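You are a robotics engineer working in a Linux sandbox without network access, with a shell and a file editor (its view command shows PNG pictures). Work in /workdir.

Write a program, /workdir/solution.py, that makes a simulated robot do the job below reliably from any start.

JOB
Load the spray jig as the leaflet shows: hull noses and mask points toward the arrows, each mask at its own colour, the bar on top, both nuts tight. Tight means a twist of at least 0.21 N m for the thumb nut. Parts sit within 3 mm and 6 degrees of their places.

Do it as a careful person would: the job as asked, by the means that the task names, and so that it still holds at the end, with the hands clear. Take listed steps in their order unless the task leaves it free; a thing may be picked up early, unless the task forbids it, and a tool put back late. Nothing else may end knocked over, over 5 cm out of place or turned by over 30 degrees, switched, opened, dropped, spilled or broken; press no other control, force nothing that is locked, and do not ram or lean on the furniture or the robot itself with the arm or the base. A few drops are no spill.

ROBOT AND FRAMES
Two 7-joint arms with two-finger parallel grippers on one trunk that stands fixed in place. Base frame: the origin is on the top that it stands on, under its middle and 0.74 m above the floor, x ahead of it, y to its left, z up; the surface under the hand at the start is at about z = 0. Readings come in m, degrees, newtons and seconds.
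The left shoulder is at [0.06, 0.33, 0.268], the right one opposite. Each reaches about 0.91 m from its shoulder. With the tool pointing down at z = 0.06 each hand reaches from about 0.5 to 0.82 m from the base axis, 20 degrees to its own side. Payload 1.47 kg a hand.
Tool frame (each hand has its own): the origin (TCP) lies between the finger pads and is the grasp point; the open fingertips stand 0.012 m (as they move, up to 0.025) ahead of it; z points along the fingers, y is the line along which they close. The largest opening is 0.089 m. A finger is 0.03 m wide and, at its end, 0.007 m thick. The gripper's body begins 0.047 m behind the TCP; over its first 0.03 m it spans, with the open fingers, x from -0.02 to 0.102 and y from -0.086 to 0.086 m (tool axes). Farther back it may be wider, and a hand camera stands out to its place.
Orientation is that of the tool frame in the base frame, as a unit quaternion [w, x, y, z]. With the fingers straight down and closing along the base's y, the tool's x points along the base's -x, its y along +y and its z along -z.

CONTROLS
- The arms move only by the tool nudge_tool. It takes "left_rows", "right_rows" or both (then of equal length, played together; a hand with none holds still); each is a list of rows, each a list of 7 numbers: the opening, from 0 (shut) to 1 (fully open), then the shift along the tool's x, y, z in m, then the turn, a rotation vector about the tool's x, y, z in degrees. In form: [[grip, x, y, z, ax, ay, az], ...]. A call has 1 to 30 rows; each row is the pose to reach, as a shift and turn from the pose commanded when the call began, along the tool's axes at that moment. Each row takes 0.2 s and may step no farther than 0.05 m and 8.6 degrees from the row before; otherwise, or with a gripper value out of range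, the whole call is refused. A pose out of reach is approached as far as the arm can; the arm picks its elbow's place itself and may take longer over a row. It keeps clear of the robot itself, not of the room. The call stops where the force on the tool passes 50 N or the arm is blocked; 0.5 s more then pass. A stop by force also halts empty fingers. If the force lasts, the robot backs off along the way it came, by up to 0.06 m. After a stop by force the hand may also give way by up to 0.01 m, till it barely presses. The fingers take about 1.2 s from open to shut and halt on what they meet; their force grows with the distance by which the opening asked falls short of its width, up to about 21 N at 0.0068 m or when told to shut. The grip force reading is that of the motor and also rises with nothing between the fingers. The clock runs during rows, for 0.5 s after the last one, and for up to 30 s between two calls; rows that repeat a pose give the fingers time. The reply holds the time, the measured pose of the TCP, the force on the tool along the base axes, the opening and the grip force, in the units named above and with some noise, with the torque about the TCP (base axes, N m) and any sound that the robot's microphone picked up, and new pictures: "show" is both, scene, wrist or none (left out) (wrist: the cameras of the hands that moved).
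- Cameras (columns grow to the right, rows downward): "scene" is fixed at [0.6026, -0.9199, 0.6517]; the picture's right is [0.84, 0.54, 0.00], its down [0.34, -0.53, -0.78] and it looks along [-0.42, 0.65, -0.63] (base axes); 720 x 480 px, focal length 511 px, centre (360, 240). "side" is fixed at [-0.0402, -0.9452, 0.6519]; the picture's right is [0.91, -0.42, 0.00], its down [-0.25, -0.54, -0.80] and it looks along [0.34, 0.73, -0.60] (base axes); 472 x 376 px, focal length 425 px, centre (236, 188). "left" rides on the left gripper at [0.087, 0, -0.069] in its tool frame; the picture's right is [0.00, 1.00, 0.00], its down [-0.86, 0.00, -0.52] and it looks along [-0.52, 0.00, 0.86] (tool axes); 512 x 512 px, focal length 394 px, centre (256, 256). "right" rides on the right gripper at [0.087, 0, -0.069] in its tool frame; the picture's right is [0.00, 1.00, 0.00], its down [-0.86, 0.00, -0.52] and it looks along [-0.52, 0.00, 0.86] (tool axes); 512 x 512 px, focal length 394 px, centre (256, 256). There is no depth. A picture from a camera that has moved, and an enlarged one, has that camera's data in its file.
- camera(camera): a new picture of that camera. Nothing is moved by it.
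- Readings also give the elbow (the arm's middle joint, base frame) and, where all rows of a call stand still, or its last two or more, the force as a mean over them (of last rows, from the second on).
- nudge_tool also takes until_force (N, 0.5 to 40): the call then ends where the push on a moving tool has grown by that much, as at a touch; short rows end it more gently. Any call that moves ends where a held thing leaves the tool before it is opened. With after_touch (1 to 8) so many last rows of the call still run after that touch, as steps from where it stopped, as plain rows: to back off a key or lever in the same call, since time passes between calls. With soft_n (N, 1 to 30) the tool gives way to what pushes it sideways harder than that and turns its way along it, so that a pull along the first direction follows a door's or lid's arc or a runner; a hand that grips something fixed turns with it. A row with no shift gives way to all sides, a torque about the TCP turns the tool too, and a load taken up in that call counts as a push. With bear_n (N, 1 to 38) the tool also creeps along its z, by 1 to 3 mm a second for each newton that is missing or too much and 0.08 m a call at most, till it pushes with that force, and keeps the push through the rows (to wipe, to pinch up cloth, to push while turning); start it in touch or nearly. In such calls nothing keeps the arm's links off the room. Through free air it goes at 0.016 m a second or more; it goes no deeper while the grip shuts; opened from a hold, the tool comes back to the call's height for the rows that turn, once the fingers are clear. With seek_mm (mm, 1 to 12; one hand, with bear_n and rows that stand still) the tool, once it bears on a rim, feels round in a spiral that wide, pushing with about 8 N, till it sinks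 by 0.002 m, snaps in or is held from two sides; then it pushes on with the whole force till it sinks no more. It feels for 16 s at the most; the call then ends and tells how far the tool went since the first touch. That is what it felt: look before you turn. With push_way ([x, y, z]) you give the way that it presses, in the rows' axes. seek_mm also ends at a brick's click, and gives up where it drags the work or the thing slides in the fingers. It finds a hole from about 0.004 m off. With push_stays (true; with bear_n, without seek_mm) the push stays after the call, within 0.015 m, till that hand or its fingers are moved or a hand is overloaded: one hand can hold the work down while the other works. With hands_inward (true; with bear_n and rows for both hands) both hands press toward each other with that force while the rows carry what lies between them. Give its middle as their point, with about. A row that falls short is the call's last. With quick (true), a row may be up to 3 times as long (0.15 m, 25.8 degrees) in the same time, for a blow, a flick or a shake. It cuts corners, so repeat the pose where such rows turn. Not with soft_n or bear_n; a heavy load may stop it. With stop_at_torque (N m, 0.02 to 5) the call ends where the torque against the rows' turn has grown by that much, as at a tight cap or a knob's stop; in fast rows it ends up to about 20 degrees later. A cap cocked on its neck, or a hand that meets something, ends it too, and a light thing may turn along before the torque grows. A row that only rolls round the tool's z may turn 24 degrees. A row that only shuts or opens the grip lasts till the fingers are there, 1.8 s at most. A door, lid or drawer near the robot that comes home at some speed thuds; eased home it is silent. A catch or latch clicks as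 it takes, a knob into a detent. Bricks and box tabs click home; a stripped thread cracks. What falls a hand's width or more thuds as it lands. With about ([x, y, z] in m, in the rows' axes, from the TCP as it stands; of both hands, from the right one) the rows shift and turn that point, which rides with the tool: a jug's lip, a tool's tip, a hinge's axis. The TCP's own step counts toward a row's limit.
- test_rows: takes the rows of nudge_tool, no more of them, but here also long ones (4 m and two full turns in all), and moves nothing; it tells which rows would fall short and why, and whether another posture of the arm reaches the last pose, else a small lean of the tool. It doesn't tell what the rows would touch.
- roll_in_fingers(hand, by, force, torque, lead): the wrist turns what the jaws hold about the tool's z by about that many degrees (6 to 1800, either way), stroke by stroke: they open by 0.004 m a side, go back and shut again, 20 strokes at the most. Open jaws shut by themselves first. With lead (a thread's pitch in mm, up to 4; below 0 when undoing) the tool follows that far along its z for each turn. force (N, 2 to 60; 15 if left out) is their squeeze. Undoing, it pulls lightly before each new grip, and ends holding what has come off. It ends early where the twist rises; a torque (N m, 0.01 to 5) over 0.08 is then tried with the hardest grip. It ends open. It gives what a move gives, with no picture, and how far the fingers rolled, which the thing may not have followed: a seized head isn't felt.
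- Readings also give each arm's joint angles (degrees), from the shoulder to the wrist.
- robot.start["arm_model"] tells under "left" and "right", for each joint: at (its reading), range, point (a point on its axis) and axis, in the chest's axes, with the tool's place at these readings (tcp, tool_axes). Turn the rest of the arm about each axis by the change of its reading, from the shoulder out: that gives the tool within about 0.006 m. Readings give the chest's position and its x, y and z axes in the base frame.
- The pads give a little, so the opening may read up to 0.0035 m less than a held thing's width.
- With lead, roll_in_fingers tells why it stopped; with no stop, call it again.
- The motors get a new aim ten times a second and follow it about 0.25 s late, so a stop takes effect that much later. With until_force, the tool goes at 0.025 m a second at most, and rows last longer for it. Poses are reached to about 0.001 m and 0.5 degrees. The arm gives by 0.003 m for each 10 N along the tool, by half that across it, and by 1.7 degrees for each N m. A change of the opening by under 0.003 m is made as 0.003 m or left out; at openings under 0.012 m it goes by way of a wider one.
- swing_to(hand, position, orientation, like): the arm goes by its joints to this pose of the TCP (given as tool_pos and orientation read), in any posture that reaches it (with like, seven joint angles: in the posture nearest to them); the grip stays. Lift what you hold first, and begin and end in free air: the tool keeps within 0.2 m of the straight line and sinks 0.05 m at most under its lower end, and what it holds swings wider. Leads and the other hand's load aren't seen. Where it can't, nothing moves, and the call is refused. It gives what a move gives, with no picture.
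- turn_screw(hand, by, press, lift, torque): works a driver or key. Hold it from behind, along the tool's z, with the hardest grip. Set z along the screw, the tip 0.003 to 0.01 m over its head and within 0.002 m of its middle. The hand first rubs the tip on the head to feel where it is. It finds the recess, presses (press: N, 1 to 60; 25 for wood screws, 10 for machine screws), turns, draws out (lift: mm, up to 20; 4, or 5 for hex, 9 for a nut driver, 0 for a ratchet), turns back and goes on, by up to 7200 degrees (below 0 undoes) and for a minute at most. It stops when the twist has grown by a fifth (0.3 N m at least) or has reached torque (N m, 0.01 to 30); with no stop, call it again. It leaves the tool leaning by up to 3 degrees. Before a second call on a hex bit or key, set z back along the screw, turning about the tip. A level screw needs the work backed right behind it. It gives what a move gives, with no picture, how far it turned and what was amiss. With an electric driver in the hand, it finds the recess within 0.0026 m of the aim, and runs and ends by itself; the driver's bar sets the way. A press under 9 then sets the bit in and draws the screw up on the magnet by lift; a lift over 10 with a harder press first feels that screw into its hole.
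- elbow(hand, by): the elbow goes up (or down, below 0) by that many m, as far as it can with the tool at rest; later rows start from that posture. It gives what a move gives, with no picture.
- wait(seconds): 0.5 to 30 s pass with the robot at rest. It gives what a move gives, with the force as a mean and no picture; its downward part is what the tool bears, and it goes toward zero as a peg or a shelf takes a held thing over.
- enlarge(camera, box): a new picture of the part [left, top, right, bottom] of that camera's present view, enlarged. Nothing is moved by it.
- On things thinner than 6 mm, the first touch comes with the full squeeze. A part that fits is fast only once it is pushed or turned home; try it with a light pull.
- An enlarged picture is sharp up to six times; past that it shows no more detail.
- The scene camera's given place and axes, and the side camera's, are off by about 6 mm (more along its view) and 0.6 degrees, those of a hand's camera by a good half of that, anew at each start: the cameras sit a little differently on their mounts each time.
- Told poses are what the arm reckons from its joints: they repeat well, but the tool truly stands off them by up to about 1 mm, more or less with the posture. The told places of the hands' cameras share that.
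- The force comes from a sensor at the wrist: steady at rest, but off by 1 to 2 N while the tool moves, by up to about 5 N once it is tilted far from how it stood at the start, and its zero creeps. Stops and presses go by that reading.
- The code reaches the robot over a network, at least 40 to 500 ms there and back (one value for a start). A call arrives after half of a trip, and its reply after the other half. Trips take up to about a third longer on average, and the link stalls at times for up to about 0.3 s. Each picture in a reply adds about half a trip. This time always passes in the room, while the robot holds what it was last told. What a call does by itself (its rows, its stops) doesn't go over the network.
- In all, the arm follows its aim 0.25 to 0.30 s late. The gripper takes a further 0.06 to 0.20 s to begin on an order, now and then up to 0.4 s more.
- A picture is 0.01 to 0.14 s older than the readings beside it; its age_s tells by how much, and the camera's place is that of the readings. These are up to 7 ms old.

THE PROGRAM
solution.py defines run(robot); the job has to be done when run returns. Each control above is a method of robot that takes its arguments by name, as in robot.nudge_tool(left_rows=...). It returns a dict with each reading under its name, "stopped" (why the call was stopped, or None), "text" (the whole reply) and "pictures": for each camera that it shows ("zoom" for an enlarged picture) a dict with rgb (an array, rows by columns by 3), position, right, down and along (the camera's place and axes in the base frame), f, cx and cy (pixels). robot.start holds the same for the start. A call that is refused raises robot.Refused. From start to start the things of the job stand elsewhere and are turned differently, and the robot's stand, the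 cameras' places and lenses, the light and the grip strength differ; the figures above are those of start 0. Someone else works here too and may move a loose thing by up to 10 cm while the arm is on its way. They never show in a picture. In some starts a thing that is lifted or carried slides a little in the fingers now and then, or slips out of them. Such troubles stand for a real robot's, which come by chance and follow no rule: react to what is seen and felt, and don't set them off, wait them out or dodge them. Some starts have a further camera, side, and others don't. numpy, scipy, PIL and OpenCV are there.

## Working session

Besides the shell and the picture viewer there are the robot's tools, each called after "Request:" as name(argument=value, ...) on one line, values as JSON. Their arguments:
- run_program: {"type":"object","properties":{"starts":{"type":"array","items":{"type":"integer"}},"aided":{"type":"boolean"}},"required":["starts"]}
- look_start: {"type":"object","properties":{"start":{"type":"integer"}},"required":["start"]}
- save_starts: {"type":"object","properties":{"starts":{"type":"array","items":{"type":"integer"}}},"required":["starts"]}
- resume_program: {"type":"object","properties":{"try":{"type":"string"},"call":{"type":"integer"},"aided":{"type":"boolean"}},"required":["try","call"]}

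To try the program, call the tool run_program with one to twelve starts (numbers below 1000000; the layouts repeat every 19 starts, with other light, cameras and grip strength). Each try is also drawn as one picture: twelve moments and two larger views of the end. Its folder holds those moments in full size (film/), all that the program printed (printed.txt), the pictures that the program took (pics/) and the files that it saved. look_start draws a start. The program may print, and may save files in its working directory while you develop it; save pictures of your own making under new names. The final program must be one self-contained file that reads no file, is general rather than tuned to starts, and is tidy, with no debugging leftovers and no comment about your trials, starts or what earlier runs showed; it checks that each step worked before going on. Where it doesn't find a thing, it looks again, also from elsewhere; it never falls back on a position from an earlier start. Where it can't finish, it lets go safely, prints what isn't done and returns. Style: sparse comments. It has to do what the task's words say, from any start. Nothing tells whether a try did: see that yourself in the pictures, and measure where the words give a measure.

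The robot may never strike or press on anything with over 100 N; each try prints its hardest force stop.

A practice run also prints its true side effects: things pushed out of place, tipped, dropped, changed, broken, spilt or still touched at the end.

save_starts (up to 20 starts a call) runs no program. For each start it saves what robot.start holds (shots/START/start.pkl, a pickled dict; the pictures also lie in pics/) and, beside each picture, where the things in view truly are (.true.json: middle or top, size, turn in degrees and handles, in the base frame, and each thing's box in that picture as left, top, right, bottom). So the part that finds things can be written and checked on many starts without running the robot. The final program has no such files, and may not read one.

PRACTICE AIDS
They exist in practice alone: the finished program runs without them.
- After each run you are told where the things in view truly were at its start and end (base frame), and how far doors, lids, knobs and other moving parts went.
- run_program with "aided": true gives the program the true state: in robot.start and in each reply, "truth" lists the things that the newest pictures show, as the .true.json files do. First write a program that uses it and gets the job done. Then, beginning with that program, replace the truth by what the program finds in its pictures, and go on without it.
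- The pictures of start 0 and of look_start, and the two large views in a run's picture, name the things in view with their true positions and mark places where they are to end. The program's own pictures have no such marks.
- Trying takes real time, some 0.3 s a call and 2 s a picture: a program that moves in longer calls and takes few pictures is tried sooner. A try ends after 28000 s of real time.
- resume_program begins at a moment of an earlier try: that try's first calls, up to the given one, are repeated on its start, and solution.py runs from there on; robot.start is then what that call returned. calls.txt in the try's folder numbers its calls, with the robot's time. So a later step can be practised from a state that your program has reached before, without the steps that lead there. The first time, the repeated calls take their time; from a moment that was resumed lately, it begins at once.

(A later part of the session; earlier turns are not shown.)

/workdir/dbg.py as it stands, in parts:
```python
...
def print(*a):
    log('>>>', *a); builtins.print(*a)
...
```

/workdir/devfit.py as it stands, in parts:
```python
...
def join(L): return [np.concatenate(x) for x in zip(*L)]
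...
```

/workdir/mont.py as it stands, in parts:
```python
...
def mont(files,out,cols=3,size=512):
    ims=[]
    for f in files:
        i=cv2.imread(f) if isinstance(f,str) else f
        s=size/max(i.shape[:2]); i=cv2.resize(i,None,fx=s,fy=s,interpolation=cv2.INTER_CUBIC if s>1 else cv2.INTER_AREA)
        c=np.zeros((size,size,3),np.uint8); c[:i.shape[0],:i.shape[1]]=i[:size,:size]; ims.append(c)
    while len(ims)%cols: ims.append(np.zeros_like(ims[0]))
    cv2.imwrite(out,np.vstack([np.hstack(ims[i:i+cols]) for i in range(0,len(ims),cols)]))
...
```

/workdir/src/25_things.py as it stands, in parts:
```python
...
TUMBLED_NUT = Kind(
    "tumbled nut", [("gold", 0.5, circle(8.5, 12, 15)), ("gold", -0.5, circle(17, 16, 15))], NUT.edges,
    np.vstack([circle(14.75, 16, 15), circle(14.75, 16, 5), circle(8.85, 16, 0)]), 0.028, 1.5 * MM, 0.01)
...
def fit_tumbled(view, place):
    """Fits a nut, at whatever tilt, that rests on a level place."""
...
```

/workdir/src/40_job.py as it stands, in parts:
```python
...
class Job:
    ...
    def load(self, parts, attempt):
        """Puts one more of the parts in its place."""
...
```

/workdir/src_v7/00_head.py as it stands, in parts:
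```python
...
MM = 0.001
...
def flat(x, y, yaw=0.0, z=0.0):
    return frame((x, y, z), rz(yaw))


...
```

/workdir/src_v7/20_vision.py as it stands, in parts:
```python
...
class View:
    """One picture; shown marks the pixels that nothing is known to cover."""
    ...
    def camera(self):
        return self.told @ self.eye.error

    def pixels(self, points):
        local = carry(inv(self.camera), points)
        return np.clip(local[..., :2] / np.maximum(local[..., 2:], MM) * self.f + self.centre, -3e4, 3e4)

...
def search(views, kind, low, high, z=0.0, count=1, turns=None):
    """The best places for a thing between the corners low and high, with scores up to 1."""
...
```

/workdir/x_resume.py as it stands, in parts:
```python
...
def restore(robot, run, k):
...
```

Request:
run_program(starts=[200,201,202,203,204,206], aided=true)

```text
start 200: the program ran to its end; ended at 1977 s after 757 calls; force stops 0; side effects: none; picture: runs/072_start200/film.png
truly, at the start (base frame, m): spray jig middle [0.312, 0.03, 0.041], turned -90.0 degrees; plain sand casting middle [0.352, 0.24, 0.011], turned 95.0 degrees; green spray mask middle [0.456, -0.343, 0.015], turned 129.0 degrees; plain sand casting middle [0.316, 0.338, 0.011], turned -139.0 degrees; brown spray mask middle [0.25, -0.197, 0.015], turned -102.0 degrees; plain sand casting middle [0.529, 0.376, 0.011], turned 111.0 degrees; white spray mask middle [0.299, -0.323, 0.015], turned 112.0 degrees; clamp bar middle [0.433, -0.033, 0.006], turned -94.0 degrees; thumb nut middle [0.466, 0.203, 0.008], turned 53.0 degrees; thumb nut middle [0.508, -0.229, 0.008], turned 105.0 degrees; white paint jar middle [0.656, -0.44, 0.036], turned -74.0 degrees; brown paint jar middle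 [0.668, -0.365, 0.036], turned -88.0 degrees; green paint jar middle [0.656, -0.29, 0.036], turned -102.0 degrees; spray jig leaflet middle [0.615, 0.03, 0.133], turned -90.0 degrees
truly, at the end (base frame, m): spray jig middle [0.312, 0.03, 0.041], turned -90.0 degrees; plain sand casting middle [0.321, 0.12, 0.025], turned -90.0 degrees; green spray mask middle [0.317, 0.12, 0.042], turned -90.0 degrees; plain sand casting middle [0.321, 0.03, 0.025], turned -90.0 degrees; brown spray mask middle [0.317, 0.03, 0.042], turned -90.0 degrees; plain sand casting middle [0.322, -0.06, 0.025], turned -90.0 degrees; white spray mask middle [0.317, -0.06, 0.042], turned -90.0 degrees; clamp bar middle [0.316, 0.031, 0.063], turned -90.0 degrees; thumb nut middle [0.317, 0.178, 0.076], turned 41.0 degrees; thumb nut middle [0.467, -0.059, 0.008], turned 76.0 degrees
ROUND 0 picked up after 34 s
load: the tumbled nut lies otherwise than planned for
load: the nut had to be laid anew
load: the nut had to be laid anew
load: the nut had to be laid anew
load: the nut had to be laid anew
load: the tumbled nut lies otherwise than planned for
load: the nut had to be laid anew
load: the nut had to be laid anew
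load: the nut had to be laid anew
load: the nut had to be laid anew
load: the nut had to be laid anew
load: the tumbled nut lies otherwise than planned for
ROUND 1 FAILED [(array([317., 178.,  76.]), 0), (array([476., -56.,   8.]), 180)]
fasten: the nut had to be laid anew
fasten: the nut had to be laid anew
fasten: the nut had to be laid anew
fasten: the nut had to be laid anew
fasten: the nut had to be laid anew
fasten: the tumbled nut lies otherwise than planned for
fasten: the nut had to be laid anew
fasten: the nut had to be laid anew
fasten: the nut had to be laid anew
fasten: the nut had to be laid anew
fasten: the nut had to be laid anew
fasten: the tumbled nut lies otherwise than planned for
Giving up fasten failed 12 times
undone ['tumbled nut not in place']

start 201: the program ran to its end; ended at 1411 s after 547 calls; force stops 0; side effects: none; picture: runs/072_start201/film.png
truly, at the start (base frame, m): spray jig middle [0.284, 0.174, 0.041], turned -94.0 degrees; plain sand casting middle [0.46, 0.542, 0.011], turned -121.0 degrees; green spray mask middle [0.309, -0.285, 0.015], turned -132.0 degrees; plain sand casting middle [0.312, 0.435, 0.011], turned -121.0 degrees; brown spray mask middle [0.286, -0.056, 0.015], turned -80.0 degrees; plain sand casting middle [0.172, 0.441, 0.011], turned -53.0 degrees; white spray mask middle [0.352, -0.156, 0.015], turned 71.0 degrees; clamp bar middle [0.487, 0.159, 0.006], turned -90.0 degrees; thumb nut middle [0.435, 0.441, 0.008], turned -55.0 degrees; thumb nut middle [0.424, -0.031, 0.008], turned -123.0 degrees; spray jig leaflet middle [0.622, 0.187, 0.133], turned -90.0 degrees; green paint jar middle [0.656, -0.14, 0.036], turned -102.0 degrees; brown paint jar middle [0.668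, -0.215, 0.036], turned -88.0 degrees; white paint jar middle [0.656, -0.29, 0.036], turned -74.0 degrees
truly, at the end (base frame, m): spray jig middle [0.284, 0.174, 0.041], turned -94.0 degrees; plain sand casting middle [0.287, 0.083, 0.025], turned -93.0 degrees; green spray mask middle [0.295, 0.264, 0.042], turned -94.0 degrees; plain sand casting middle [0.293, 0.173, 0.025], turned -94.0 degrees; brown spray mask middle [0.289, 0.174, 0.042], turned -94.0 degrees; plain sand casting middle [0.299, 0.263, 0.025], turned -94.0 degrees; white spray mask middle [0.283, 0.084, 0.042], turned -93.0 degrees; clamp bar middle [0.29, 0.174, 0.063], turned -94.0 degrees; thumb nut middle [0.279, 0.026, 0.076], turned -166.0 degrees; thumb nut middle [0.612, 0.784, 0.008], turned -45.0 degrees
ROUND 0 picked up after 34 s
load: the nut had to be laid anew
ROUND 1 picked up after 114 s
load: there is no room for a hand at the tumbled nut
load: there is no room for a hand at the tumbled nut
load: there is no room for a hand at the tumbled nut
load: there is no room for a hand at the tumbled nut
load: there is no room for a hand at the tumbled nut
load: there is no room for a hand at the tumbled nut
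load: there is no room for a hand at the tumbled nut
load: there is no room for a hand at the tumbled nut
load: there is no room for a hand at the tumbled nut
load: there is no room for a hand at the tumbled nut
load: there is no room for a hand at the tumbled nut
load: there is no room for a hand at the tumbled nut
ROUND 2 FAILED [(array([279.,  26.,  76.]), 0), (array([612., 784.,   8.]), 180)]
fasten: there is no room for a hand at the tumbled nut
fasten: the tumbled nut isn't where it was
fasten: there is no room for a hand at the tumbled nut
fasten: there is no room for a hand at the tumbled nut
fasten: there is no room for a hand at the tumbled nut
fasten: there is no room for a hand at the tumbled nut
fasten: there is no room for a hand at the tumbled nut
fasten: there is no room for a hand at the tumbled nut
fasten: there is no room for a hand at the tumbled nut
fasten: there is no room for a hand at the tumbled nut
fasten: there is no room for a hand at the tumbled nut
fasten: no free way for the left arm
Giving up fasten failed 12 times
undone ['nut not in place']

start 202: the program ran to its end; ended at 2073 s after 813 calls; force stops 0; side effects: none; picture: runs/072_start202/film.png
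truly, at the start (base frame, m): spray jig middle [0.312, 0.18, 0.041], turned -90.0 degrees; plain sand casting middle [0.219, 0.428, 0.011], turned -11.0 degrees; green spray mask middle [0.459, -0.307, 0.015], turned 130.0 degrees; plain sand casting middle [0.483, 0.531, 0.011], turned -51.0 degrees; brown spray mask middle [0.255, -0.051, 0.015], turned 87.0 degrees; plain sand casting middle [0.336, 0.555, 0.011], turned -90.0 degrees; white spray mask middle [0.365, -0.169, 0.015], turned 91.0 degrees; clamp bar middle [0.441, 0.18, 0.006], turned -90.0 degrees; thumb nut middle [0.336, 0.441, 0.008], turned -161.0 degrees; thumb nut middle [0.575, -0.058, 0.008], turned -115.0 degrees; spray jig leaflet middle [0.591, 0.211, 0.133], turned -83.0 degrees; green paint jar middle [0.656, -0.14, 0.036], turned -102.0 degrees; brown paint jar middle [0.668, -0.215, 0.036], turned -88.0 degrees; white paint jar middle [0.656, -0.29, 0.036], turned -74.0 degrees
truly, at the end (base frame, m): spray jig middle [0.312, 0.18, 0.041], turned -90.0 degrees; plain sand casting middle [0.321, 0.27, 0.025], turned -90.0 degrees; green spray mask middle [0.317, 0.271, 0.042], turned -90.0 degrees; plain sand casting middle [0.322, 0.09, 0.025], turned -90.0 degrees; brown spray mask middle [0.317, 0.18, 0.042], turned -90.0 degrees; plain sand casting middle [0.321, 0.18, 0.025], turned -90.0 degrees; white spray mask middle [0.318, 0.091, 0.042], turned -90.0 degrees; clamp bar middle [0.318, 0.179, 0.063], turned -90.0 degrees; thumb nut middle [0.316, 0.328, 0.076], turned -175.0 degrees; thumb nut middle [0.371, -0.019, 0.008], turned 106.0 degrees
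ROUND 0 picked up after 46 s
ROUND 1 picked up after 60 s
load: the tumbled nut lies otherwise than planned for
load: the nut had to be laid anew
load: the nut had to be laid anew
load: the nut had to be laid anew
load: the nut had to be laid anew
load: the tumbled nut lies otherwise than planned for
load: the nut had to be laid anew
load: the nut had to be laid anew
load: the nut had to be laid anew
load: the nut had to be laid anew
load: the nut had to be laid anew
load: the tumbled nut lies otherwise than planned for
ROUND 2 FAILED [(array([316., 328.,  76.]), 0), (array([468.,   1.,   8.]), 180)]
fasten: the nut had to be laid anew
fasten: the nut had to be laid anew
fasten: the nut had to be laid anew
fasten: the nut had to be laid anew
fasten: the nut had to be laid anew
fasten: the tumbled nut lies otherwise than planned for
fasten: the nut had to be laid anew
fasten: the nut had to be laid anew
fasten: the nut had to be laid anew
fasten: the nut had to be laid anew
fasten: the nut had to be laid anew
fasten: the tumbled nut lies otherwise than planned for
Giving up fasten failed 12 times
undone ['tumbled nut not in place']

start 203: the program ran to its end; ended at 1247 s after 595 calls; force stops 0; side effects: none; picture: runs/072_start203/film.png
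truly, at the start (base frame, m): spray jig middle [0.235, 0.068, 0.041], turned -99.0 degrees; plain sand casting middle [0.296, 0.321, 0.011], turned -87.0 degrees; green spray mask middle [0.293, -0.367, 0.015], turned 48.0 degrees; plain sand casting middle [0.299, 0.422, 0.011], turned 84.0 degrees; brown spray mask middle [0.351, -0.161, 0.015], turned -89.0 degrees; plain sand casting middle [0.374, 0.52, 0.011], turned -56.0 degrees; white spray mask middle [0.202, -0.235, 0.015], turned 91.0 degrees; clamp bar middle [0.396, 0.16, 0.006], turned 91.0 degrees; thumb nut middle [0.397, 0.374, 0.008], turned 47.0 degrees; thumb nut middle [0.395, -0.232, 0.008], turned -53.0 degrees; white paint jar middle [0.656, -0.39, 0.036], turned -74.0 degrees; brown paint jar middle [0.668, -0.315, 0.036], turned -88.0 degrees; green paint jar middle [0.656, -0.24, 0.036], turned -102.0 degrees; spray jig leaflet middle [0.59, 0.096, 0.133], turned -99.0 degrees
truly, at the end (base frame, m): spray jig middle [0.235, 0.069, 0.041], turned -99.0 degrees; plain sand casting middle [0.244, 0.067, 0.025], turned -99.0 degrees; green spray mask middle [0.255, 0.157, 0.042], turned -99.0 degrees; plain sand casting middle [0.258, 0.156, 0.025], turned -99.0 degrees; brown spray mask middle [0.24, 0.068, 0.042], turned -99.0 degrees; plain sand casting middle [0.23, -0.022, 0.025], turned -99.0 degrees; white spray mask middle [0.226, -0.021, 0.042], turned -99.0 degrees; clamp bar middle [0.241, 0.068, 0.063], turned 81.0 degrees; thumb nut middle [0.262, 0.214, 0.076], turned 25.0 degrees; thumb nut middle [0.386, 0.678, 0.015], turned -126.0 degrees
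the hull stopped 6 mm above its place
ROUND 0 picked up after 37 s
ROUND 1 picked up after 47 s
load: the nut isn't where it was
load: there is no room for a hand at the tumbled nut
load: the tumbled nut isn't where it was
load: there is no room for a hand at the tumbled nut
load: the tumbled nut isn't where it was
load: the nut isn't where it was
load: there is no room for a hand at the tumbled nut
load: the tumbled nut isn't where it was
load: there is no room for a hand at the tumbled nut
load: the nut isn't where it was
load: the tumbled nut isn't where it was
load: there is no room for a hand at the tumbled nut
ROUND 2 FAILED [(array([262., 214.,  76.]), 0), (array([386., 678.,  15.]), 90)]
fasten: there is no room for a hand at the tumbled nut
fasten: there is no room for a hand at the tumbled nut
fasten: there is no room for a hand at the tumbled nut
fasten: the tumbled nut isn't where it was
fasten: the nut isn't where it was
fasten: there is no room for a hand at the tumbled nut
fasten: there is no room for a hand at the tumbled nut
fasten: there is no room for a hand at the tumbled nut
fasten: there is no room for a hand at the tumbled nut
fasten: there is no room for a hand at the tumbled nut
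fasten: the tumbled nut isn't where it was
fasten: the nut isn't where it was
Giving up fasten failed 12 times
undone ['nut not in place']

start 204: the program ran to its end; ended at 2081 s after 889 calls; force stops 0; side effects: none; picture: runs/072_start204/film.png
truly, at the start (base frame, m): spray jig middle [0.262, 0.18, 0.041], turned -90.0 degrees; plain sand casting middle [0.435, 0.578, 0.011], turned -156.0 degrees; green spray mask middle [0.416, -0.302, 0.015], turned -21.0 degrees; plain sand casting middle [0.077, 0.473, 0.011], turned 52.0 degrees; brown spray mask middle [0.162, -0.049, 0.015], turned -91.0 degrees; plain sand casting middle [0.276, 0.505, 0.011], turned 144.0 degrees; white spray mask middle [0.381, -0.165, 0.015], turned 62.0 degrees; clamp bar middle [0.372, 0.159, 0.006], turned -91.0 degrees; thumb nut middle [0.387, 0.42, 0.008], turned 145.0 degrees; thumb nut middle [0.437, -0.071, 0.008], turned 110.0 degrees; spray jig leaflet middle [0.545, 0.195, 0.133], turned -90.0 degrees; green paint jar middle [0.606, -0.14, 0.036], turned -102.0 degrees; brown paint jar middle [0.618, -0.215, 0.036], turned -88.0 degrees; white paint jar middle [0.606, -0.29, 0.036], turned -74.0 degrees
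truly, at the end (base frame, m): 
load: the hull lies otherwise than planned for
the hull stopped 6 mm above its place
ROUND 0 picked up after 40 s
load: the nut had to be laid anew
load: the nut had to be laid anew
ROUND 1 picked up after 151 s
load: the tumbled nut lies otherwise than planned for
load: the nut had to be laid anew
load: the nut had to be laid anew
load: the nut had to be laid anew
load: the nut had to be laid anew
load: the tumbled nut lies otherwise than planned for
load: the nut had to be laid anew
load: the nut had to be laid anew
load: the nut had to be laid anew
load: the nut had to be laid anew
load: the nut had to be laid anew
load: the tumbled nut lies otherwise than planned for
ROUND 2 FAILED [(array([267.,  32.,  76.]), 0), (array([408., -29.,   8.]), 180)]
fasten: the nut had to be laid anew
fasten: the nut had to be laid anew
fasten: the nut had to be laid anew
fasten: the nut had to be laid anew
fasten: the nut had to be laid anew
fasten: the tumbled nut lies otherwise than planned for
fasten: the nut had to be laid anew
fasten: the nut had to be laid anew
fasten: the nut had to be laid anew
fasten: the nut had to be laid anew
fasten: the nut had to be laid anew
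fasten: the tumbled nut lies otherwise than planned for
Giving up fasten failed 12 times
undone ['tumbled nut not in place']

start 206: the program ran to its end; ended at 1880 s after 749 calls; force stops 0; side effects: none; picture: runs/072_start206/film.png
truly, at the start (base frame, m): spray jig middle [0.312, 0.18, 0.041], turned -90.0 degrees; plain sand casting middle [0.186, 0.42, 0.011], turned -68.0 degrees; green spray mask middle [0.439, -0.244, 0.015], turned -91.0 degrees; plain sand casting middle [0.526, 0.504, 0.011], turned 179.0 degrees; brown spray mask middle [0.187, -0.054, 0.015], turned 95.0 degrees; plain sand casting middle [0.321, 0.527, 0.011], turned 4.0 degrees; white spray mask middle [0.209, -0.15, 0.015], turned 90.0 degrees; clamp bar middle [0.438, 0.171, 0.006], turned -95.0 degrees; thumb nut middle [0.382, 0.404, 0.008], turned -167.0 degrees; thumb nut middle [0.403, -0.179, 0.008], turned -5.0 degrees; spray jig leaflet middle [0.613, 0.181, 0.133], turned -90.0 degrees; green paint jar middle [0.656, -0.14, 0.036], turned -102.0 degrees; brown paint jar middle [0.668, -0.215, 0.036], turned -88.0 degrees; white paint jar middle [0.656, -0.29, 0.036], turned -74.0 degrees
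truly, at the end (base frame, m): spray jig middle [0.312, 0.18, 0.041], turned -90.0 degrees; plain sand casting middle [0.321, 0.271, 0.025], turned -90.0 degrees; green spray mask middle [0.317, 0.271, 0.042], turned -90.0 degrees; plain sand casting middle [0.321, 0.09, 0.025], turned -90.0 degrees; brown spray mask middle [0.317, 0.18, 0.042], turned -90.0 degrees; plain sand casting middle [0.322, 0.18, 0.025], turned -90.0 degrees; white spray mask middle [0.317, 0.09, 0.042], turned -90.0 degrees; clamp bar middle [0.318, 0.179, 0.063], turned -90.0 degrees; thumb nut middle [0.317, 0.032, 0.076], turned 90.0 degrees; thumb nut middle [0.473, -0.03, 0.008], turned 74.0 degrees
load: the brown mask has been moved
ROUND 0 picked up after 35 s
load: the nut isn't where it was
load: the tumbled nut lies otherwise than planned for
load: the nut had to be laid anew
load: the nut had to be laid anew
load: the nut had to be laid anew
load: the tumbled nut lies otherwise than planned for
load: the nut had to be laid anew
load: the nut had to be laid anew
load: the nut had to be laid anew
load: the nut had to be laid anew
load: the nut had to be laid anew
load: the tumbled nut lies otherwise than planned for
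ROUND 1 FAILED [(array([317.,  32.,  76.]), 0), (array([342., -24.,   8.]), 180)]
fasten: the nut had to be laid anew
fasten: the nut had to be laid anew
fasten: the nut had to be laid anew
fasten: the nut had to be laid anew
fasten: the nut had to be laid anew
fasten: the tumbled nut lies otherwise than planned for
fasten: the nut had to be laid anew
fasten: the right hand fell short
letting go: the right hand fell short
fasten: the nut had to be laid anew
fasten: the nut had to be laid anew
fasten: the nut had to be laid anew
fasten: the tumbled nut lies otherwise than planned for
Giving up fasten failed 12 times
undone ['tumbled nut not in place']
```

```bash
cd /workdir && cp final_v3.py solution.py; for s in 200 202; do sed -n '/TOSSING/,$p' runs/072_start$s/log.txt | cut -c1-200 | grep "TOSS\|>>>\|see_loose\|feel\|pluck\|convey" | sed -n 1,48p | tail -34; echo; done; grep -h TOSSED runs/072_*/log.txt | cut -c1-170
```

```text
   #345 feel -> 6.5 mm (0.0s)
>>> load: the nut had to be laid anew
      v074 see_loose tumbled nut 0.83/532 moved [ 0.3 -4.4 18.4] [-63.6  -7.8   4.9] err [ 0.6  0.3 15.3] [-111.9  140.8    2.1]
#352 t=809 pluck tumbled nut 
   #359 feel -> 0.0 mm (0.0s)
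#361 t=839 convey right tumbled nut 
   #366 feel -> 5.9 mm (0.0s)
>>> load: the nut had to be laid anew
      v075 see_loose tumbled nut 0.88/532 moved [-3.9 -0.  17.9] [ 1.8 64.   1.3] err [-0.1 -0.2 15.3] [ 109.  -142.4    1.4]
#370 t=859 pluck tumbled nut 
   #374 feel -> -1.0 mm (0.0s)
#376 t=885 convey left tumbled nut 
   #381 feel -> 5.8 mm (0.0s)
>>> load: the nut had to be laid anew
      v076 see_loose tumbled nut 0.83/532 moved [ 2.7 -4.7 19.7] [-61.9  -9.7   6. ] err [ 0.1  0.3 15.3] [ 105.2 -144.5    0.9]
#387 t=908 pluck tumbled nut 
   #396 feel -> -0.2 mm (0.0s)
#398 t=942 convey left tumbled nut 
   #404 feel -> 6.1 mm (0.0s)
>>> load: the nut had to be laid anew
      v081 see_loose tumbled nut 0.88/82 moved [-0.3 -0.  15.5] [178.4  -0.1  -1.6] err [-0.1 -0.1 15.5] [-68.6 166.1   3. ]
>>> load: the tumbled nut lies otherwise than planned for
      v082 see_loose tumbled nut 0.86/532 moved [ 0.5  0.  -0. ] [ 0.2 -0.3 -0. ] err [-0.5 -0.4 15.5] [-68.5 165.8   2.8]
#423 t=988 pluck tumbled nut 
   #432 feel -> 0.1 mm (0.0s)
#434 t=1020 convey left tumbled nut 
   #440 feel -> 6.6 mm (0.0s)
>>> load: the nut had to be laid anew
      v083 see_loose tumbled nut 0.86/532 moved [ 1.4  7.5 24.4] [63.5  9.4  5.7] err [-15.6   7.7  20.1] [-84.4 158.6  -0.6]
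#444 t=1042 pluck tumbled nut 
   #449 feel -> 0.2 mm (0.0s)
#451 t=1068 convey right tumbled nut 
   #456 feel -> 5.9 mm (0.0s)
>>> load: the nut had to be laid anew

>>> load: the tumbled nut lies otherwise than planned for
      v081 see_loose tumbled nut 0.84/532 moved [ 0.1 -0.3 -0.1] [-0.2 -0.3 -0. ] err [ 0.1  1.  15.3] [110.1 140.7  -0. ]
#387 t=866 pluck tumbled nut 
   #394 feel -> 0.3 mm (0.0s)
#396 t=893 convey left tumbled nut 
   #400 feel -> 6.4 mm (0.0s)
>>> load: the nut had to be laid anew
      v082 see_loose tumbled nut 0.88/82 moved [ 0.7 -4.2 18.2] [-58.4 -17.7   9.9] err [-10.1   1.4  17. ] [122.7 131.6  -0.2]
#404 t=912 pluck tumbled nut 
   #410 feel -> -0.0 mm (0.0s)
#412 t=932 convey left tumbled nut 
   #418 feel -> 5.7 mm (0.0s)
>>> load: the nut had to be laid anew
      v083 see_loose tumbled nut 0.88/532 moved [-3.2 -4.7 20.9] [-58.6  20.3 -11.7] err [ 0.7  0.3 15.3] [-124.5 -128.7   -0.5]
#426 t=961 pluck tumbled nut 
   #433 feel -> -0.3 mm (0.0s)
#435 t=991 convey left tumbled nut 
   #441 feel -> 5.5 mm (0.0s)
>>> load: the nut had to be laid anew
      v084 see_loose tumbled nut 0.79/532 moved [ 6.3  4.9 25.2] [ 45.2 -43.7 -19.3] err [14.4  9.4 20.2] [-121.9 -131.4   -0.3]
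#445 t=1015 pluck tumbled nut 
   #454 feel -> 0.0 mm (0.0s)
#456 t=1048 convey right tumbled nut 
   #460 feel -> 5.6 mm (0.0s)
>>> load: the nut had to be laid anew
      v089 see_loose tumbled nut 0.82/532 moved [-0.8 -0.  15.1] [-179.8    0.1   -0.7] err [-4.1  7.7 18.1] [ -83.  -159.2   -0.1]
>>> load: the tumbled nut lies otherwise than planned for
      v090 see_loose tumbled nut 0.81/532 moved [ 0.5  0.1 -0.4] [-1.2 -2.3  0. ] err [-4.3  8.1 18.5] [ 82.2 157.7   0.1]
#479 t=1105 pluck tumbled nut 
   #486 feel -> 0.2 mm (0.0s)
#488 t=1140 convey right tumbled nut 
   #493 feel -> 6.5 mm (0.0s)
>>> load: the nut had to be laid anew
      v091 see_loose tumbled nut 0.87/532 moved [ 7.1  5.7 24. ] [ 26.7 -53.2 -13.7] err [ 1.   0.2 15.6] [ -88.8 -153.9    0.4]

TOSSED open [ 415. -160.] pitch -25 [(array([317., 178.,  76.]), 0), (array([ 430., -135.,    8.]), 180)]
TOSSED jig [185. 220.] pitch 30 [(array([279.,  26.,  76.]), 0), (array([ 76., 233.,   8.]), 0)]
TOSSED wall [488. 688.] pitch -36 [(array([279.,  26.,  76.]), 0), (array([612., 784.,   8.]), 180)]
TOSSED leaflet [474.  84.] pitch -36 [(array([316., 328.,  76.]), 0), (array([406., 311.,   8.]), 0)]
TOSSED leaflet [427. 372.] pitch -25 [(array([316., 328.,  76.]), 0), (array([534., 519.,   8.]), 180)]
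TOSSED jig [397. 141.] pitch -25 [(array([262., 214.,  76.]), 0), (array([380., 132.,   8.]), 0)]
TOSSED jig [362. 162.] pitch 30 [(array([262., 214.,  76.]), 0), (array([386., 678.,  15.]), 90)]
TOSSED open [426. 281.] pitch 30 [(array([267.,  32.,  76.]), 0), (array([331., 746.,  15.]), 90)]
TOSSED jig [397.  38.] pitch 30 [(array([267.,  32.,  76.]), 0), (array([398.,  38., 112.]), 30)]
TOSSED leaflet [452. 245.] pitch -36 [(array([317.,  32.,  76.]), 0), (array([407.,  66.,   8.]), 180)]
```

```bash
cd /workdir && export OMP_NUM_THREADS=1 OPENBLAS_NUM_THREADS=1; sed -n '/TOSSING/,$p' runs/072_start203/log.txt | cut -c1-160 | grep "TOSS\|>>>\|see_loose\|feel\|pluck\|inspect\|drag\|find" | sed -n 14,52p; echo; sed -n '/TOSSING/,$p' runs/072_start201/log.txt | cut -c1-160 | grep "TOSS\|>>>\|see_loose\|pluck\|inspect\|drag\|find" | sed -n 8,30p; grep TOSSING runs/072_*/log.txt; grep -n "TOSSED" -B1 runs/072_start20[134]/log.txt | cut -c1-120
```

```text
      v082 see_loose nut 0.55/382  
>>> load: the nut isn't where it was
#394 t=743 find  
#404 t=771 pluck nut 
#404 t=771 inspect nut 
      v087 see_loose tumbled nut 0.80/457 moved [ 8.5 -3.3 14.7] [-82.4 -42.3  41.9] err [-7.6  1.1 19.7] [-69.4  69.1 -69.6]
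#408 t=778 drag tumbled nut 
>>> load: there is no room for a hand at the tumbled nut
#408 t=778 inspect tumbled nut 
      v088 see_loose tumbled nut 0.61/382  
>>> load: the tumbled nut isn't where it was
#412 t=791 find  
#422 t=811 pluck nut 
#422 t=811 inspect nut 
      v093 see_loose tumbled nut 0.92/82 moved [ 7.7 -3.8 16.3] [-82.8 -41.7  41.8] err [-7.3  1.9 21.3] [-69.   69.6 -69.6]
#427 t=819 drag tumbled nut 
>>> load: there is no room for a hand at the tumbled nut
#427 t=819 inspect tumbled nut 
      v094 see_loose tumbled nut 0.59/382  
>>> load: the tumbled nut isn't where it was
#434 t=833 find  
#444 t=854 pluck nut 
#444 t=854 inspect nut 
      v099 see_loose nut 0.56/382  
>>> load: the nut isn't where it was
#448 t=862 find  
#458 t=882 pluck nut 
#458 t=882 inspect nut 
      v104 see_loose tumbled nut 0.92/82 moved [ 8.1 -3.9 16.4] [-82.8 -41.6  41.8] err [-7.6  1.8 21.4] [-68.9  69.6 -69.7]
#462 t=890 drag tumbled nut 
>>> load: there is no room for a hand at the tumbled nut
#462 t=890 inspect tumbled nut 
      v105 see_loose tumbled nut 0.57/382  
>>> load: the tumbled nut isn't where it was
#467 t=901 find  
#476 t=919 pluck nut 
#476 t=919 inspect nut 
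      v110 see_loose tumbled nut 0.92/82 moved [ 7.9 -3.6 16.7] [-82.8 -41.8  41.9] err [-7.2  1.7 21.7] [-69.1  69.6 -69.5]
#480 t=928 drag tumbled nut 

      v072 see_loose nut 1.00/1 moved [-2.3  1.8  0. ] [-0.  0.  0.] err [-0.5  0.5  0. ] [  -0.     0.1 -144. ]
>>> load: the nut had to be laid anew
#352 t=811 inspect tumbled nut 
      v073 see_loose nut 0.99/1 moved [1.9 1.6 0. ] [-0.  -0.   0.2] err [-0.7 -1.   0. ] [   0.     0.  -144.4]
      v074 see_loose nut 0.99/1 moved [-1.4 -0.3 -0. ] [0. 0. 0.] err [0.2 0.1 0. ] [   0.     0.  -144.4]
TOSSED wall [488. 688.] pitch -36 [(array([279.,  26.,  76.]), 0), (array([612., 784.,   8.]), 180)]
>>> ROUND 1 picked up after 114 s
#379 t=864 find  
#389 t=882 pluck nut 
#389 t=882 inspect nut 
      v082 see_loose tumbled nut 0.73/532 moved [ 1.5  3.9 16.3] [-178.1   -0.     0.9] err [ 0.1  0.8 16.3] [ -68.8 -166.1    3. ]
#393 t=889 drag tumbled nut 
>>> load: there is no room for a hand at the tumbled nut
#393 t=889 inspect tumbled nut 
      v083 see_loose tumbled nut 0.89/82 moved [-0.4 -0.7  1.1] [-1.3 -0.5 -0.1] err [-0.1 -0.1 15.3] [ 68.4 165.6  -1.5]
#397 t=904 pluck tumbled nut 
#397 t=904 drag tumbled nut 
>>> load: there is no room for a hand at the tumbled nut
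#397 t=904 inspect tumbled nut 
      v084 see_loose tumbled nut 0.88/532 moved [ 0.4 -0.1 -0. ] [ 0.5  2.  -0. ] err [-0.4  0.1 15.4] [ -68.3 -165.2    1.1]
#401 t=912 pluck tumbled nut 
#401 t=912 drag tumbled nut 
>>> load: there is no room for a hand at the tumbled nut
runs/072_start200/log.txt:TOSSING from call 292
runs/072_start201/log.txt:TOSSING from call 309
runs/072_start202/log.txt:TOSSING from call 316
runs/072_start203/log.txt:TOSSING from call 324
runs/072_start204/log.txt:TOSSING from call 326
runs/072_start206/log.txt:TOSSING from call 302
runs/072_start201/log.txt-160-   #325 t=746 nudge_tool: heard: thud
runs/072_start201/log.txt:161:TOSSED jig [185. 220.] pitch 30 [(array([279.,  26.,  76.]), 0), (array([ 76., 233.,   8.]
--
runs/072_start201/log.txt-188-   #377 t=859 nudge_tool: heard: thud
runs/072_start201/log.txt:189:TOSSED wall [488. 688.] pitch -36 [(array([279.,  26.,  76.]), 0), (array([612., 784.,   8
--
runs/072_start203/log.txt-171-   #347 t=668 nudge_tool: heard: thud
runs/072_start203/log.txt:172:TOSSED jig [397. 141.] pitch -25 [(array([262., 214.,  76.]), 0), (array([380., 132.,   8.
--
runs/072_start203/log.txt-187-   #378 t=715 nudge_tool: heard: thud
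runs/072_start203/log.txt:188:TOSSED jig [362. 162.] pitch 30 [(array([262., 214.,  76.]), 0), (array([386., 678.,  15.]
--
runs/072_start204/log.txt-174-   #350 t=720 nudge_tool: heard: thud
runs/072_start204/log.txt:175:TOSSED open [426. 281.] pitch 30 [(array([267.,  32.,  76.]), 0), (array([331., 746.,  15.
--
runs/072_start204/log.txt-217-   #420 t=871 nudge_tool: heard: thud
runs/072_start204/log.txt:218:TOSSED jig [397.  38.] pitch 30 [(array([267.,  32.,  76.]), 0), (array([398.,  38., 112.]
```

```bash
cd /workdir && export OMP_NUM_THREADS=1 OPENBLAS_NUM_THREADS=1; cat > t74.py <<'EOF'
import time, pickle, glob
exec(''.join(open(f).read() for f in sorted(glob.glob('src/*.py')))); exec(open('x_resume.py').read())
np.set_printoptions(precision=1, suppress=True, linewidth=200)
def job_at(run, k):
    class R: Refused = Exception; start = None
    d = pickle.load(open('runs/%s/v%03d.pkl' % (run, k), 'rb')); R.start = d['state']
    job = restore(R, run, k)
    job.eyes[d['hand']].error, job.eyes[d['hand']].cast = d['error'], d['cast']
    return job, View(job.eyes[d['hand']], d['pic'], d['state'][d['hand'] + '_tool_pos'], d['state'][d['hand'] + '_width'])
def crop(v, at, half=70):
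    c = v.pixels(np.array(at)).astype(int)
    im = np.pad(v.rgb.astype(np.uint8), ((half, half), (half, half), (0, 0)))[c[1]:c[1] + 2 * half, c[0]:c[0] + 2 * half]
    return im[..., ::-1].copy()
if __name__ == '__main__':
    from mont import mont
    ims = []
    for run, ks, at in (('072_start203', (82, 87, 88, 93, 94, 99), (.386, .678, .015)), ('072_start201', (82, 83), (.612, .784, .008))):
        for k in ks:
            job, v = job_at(run, k)
            print(run, k, 'left %.3f back %.3f' % (job.room.left, job.room.back), 'cam', v.camera[:3, 3] / MM, [('%.2f' % s, p[:3, 3] / MM) for s, p in search([v], TUMBLED_NUT, np.array(at[:2]) - .1, np.array(at[:2]) + .1, 0, 1)], '%.2f' % fit_tumbled(v, flat(*at[:2])).support)
            ims.append(crop(v, at))
    mont(ims, 'v/t74.png', 4, 300)
EOF
python3 t74.py
```

```text
072_start203 82 left 0.684 back 0.738 cam [454.4 564.  204.4] [('0.66', array([382., 686.,   0.]))] 0.85
072_start203 87 left 0.684 back 0.738 cam [390.4 544.  203.6] [('0.75', array([385. , 675.5,   0. ]))] 0.76
072_start203 88 left 0.684 back 0.738 cam [465.9 544.9 218.9] [('0.59', array([383.5, 684.5,   0. ]))] 0.86
072_start203 93 left 0.684 back 0.738 cam [310.5 564.  204.1] [('0.80', array([383.5, 675.5,   0. ]))] 0.90
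072_start203 94 left 0.684 back 0.738 cam [462.8 561.5 220.6] [('0.57', array([383.5, 684.5,   0. ]))] 0.81
072_start203 99 left 0.684 back 0.738 cam [455.7 565.7 204.1] [('0.58', array([382. , 684.5,   0. ]))] 0.83
072_start201 82 left 0.786 back 0.738 cam [683.2 669.8 198.5] [('0.69', array([618.5, 772.5,   0. ]))] 0.79
072_start201 83 left 0.786 back 0.738 cam [684.2 673.5 215.1] [('0.73', array([614., 780.,   0.]))] 0.76
```

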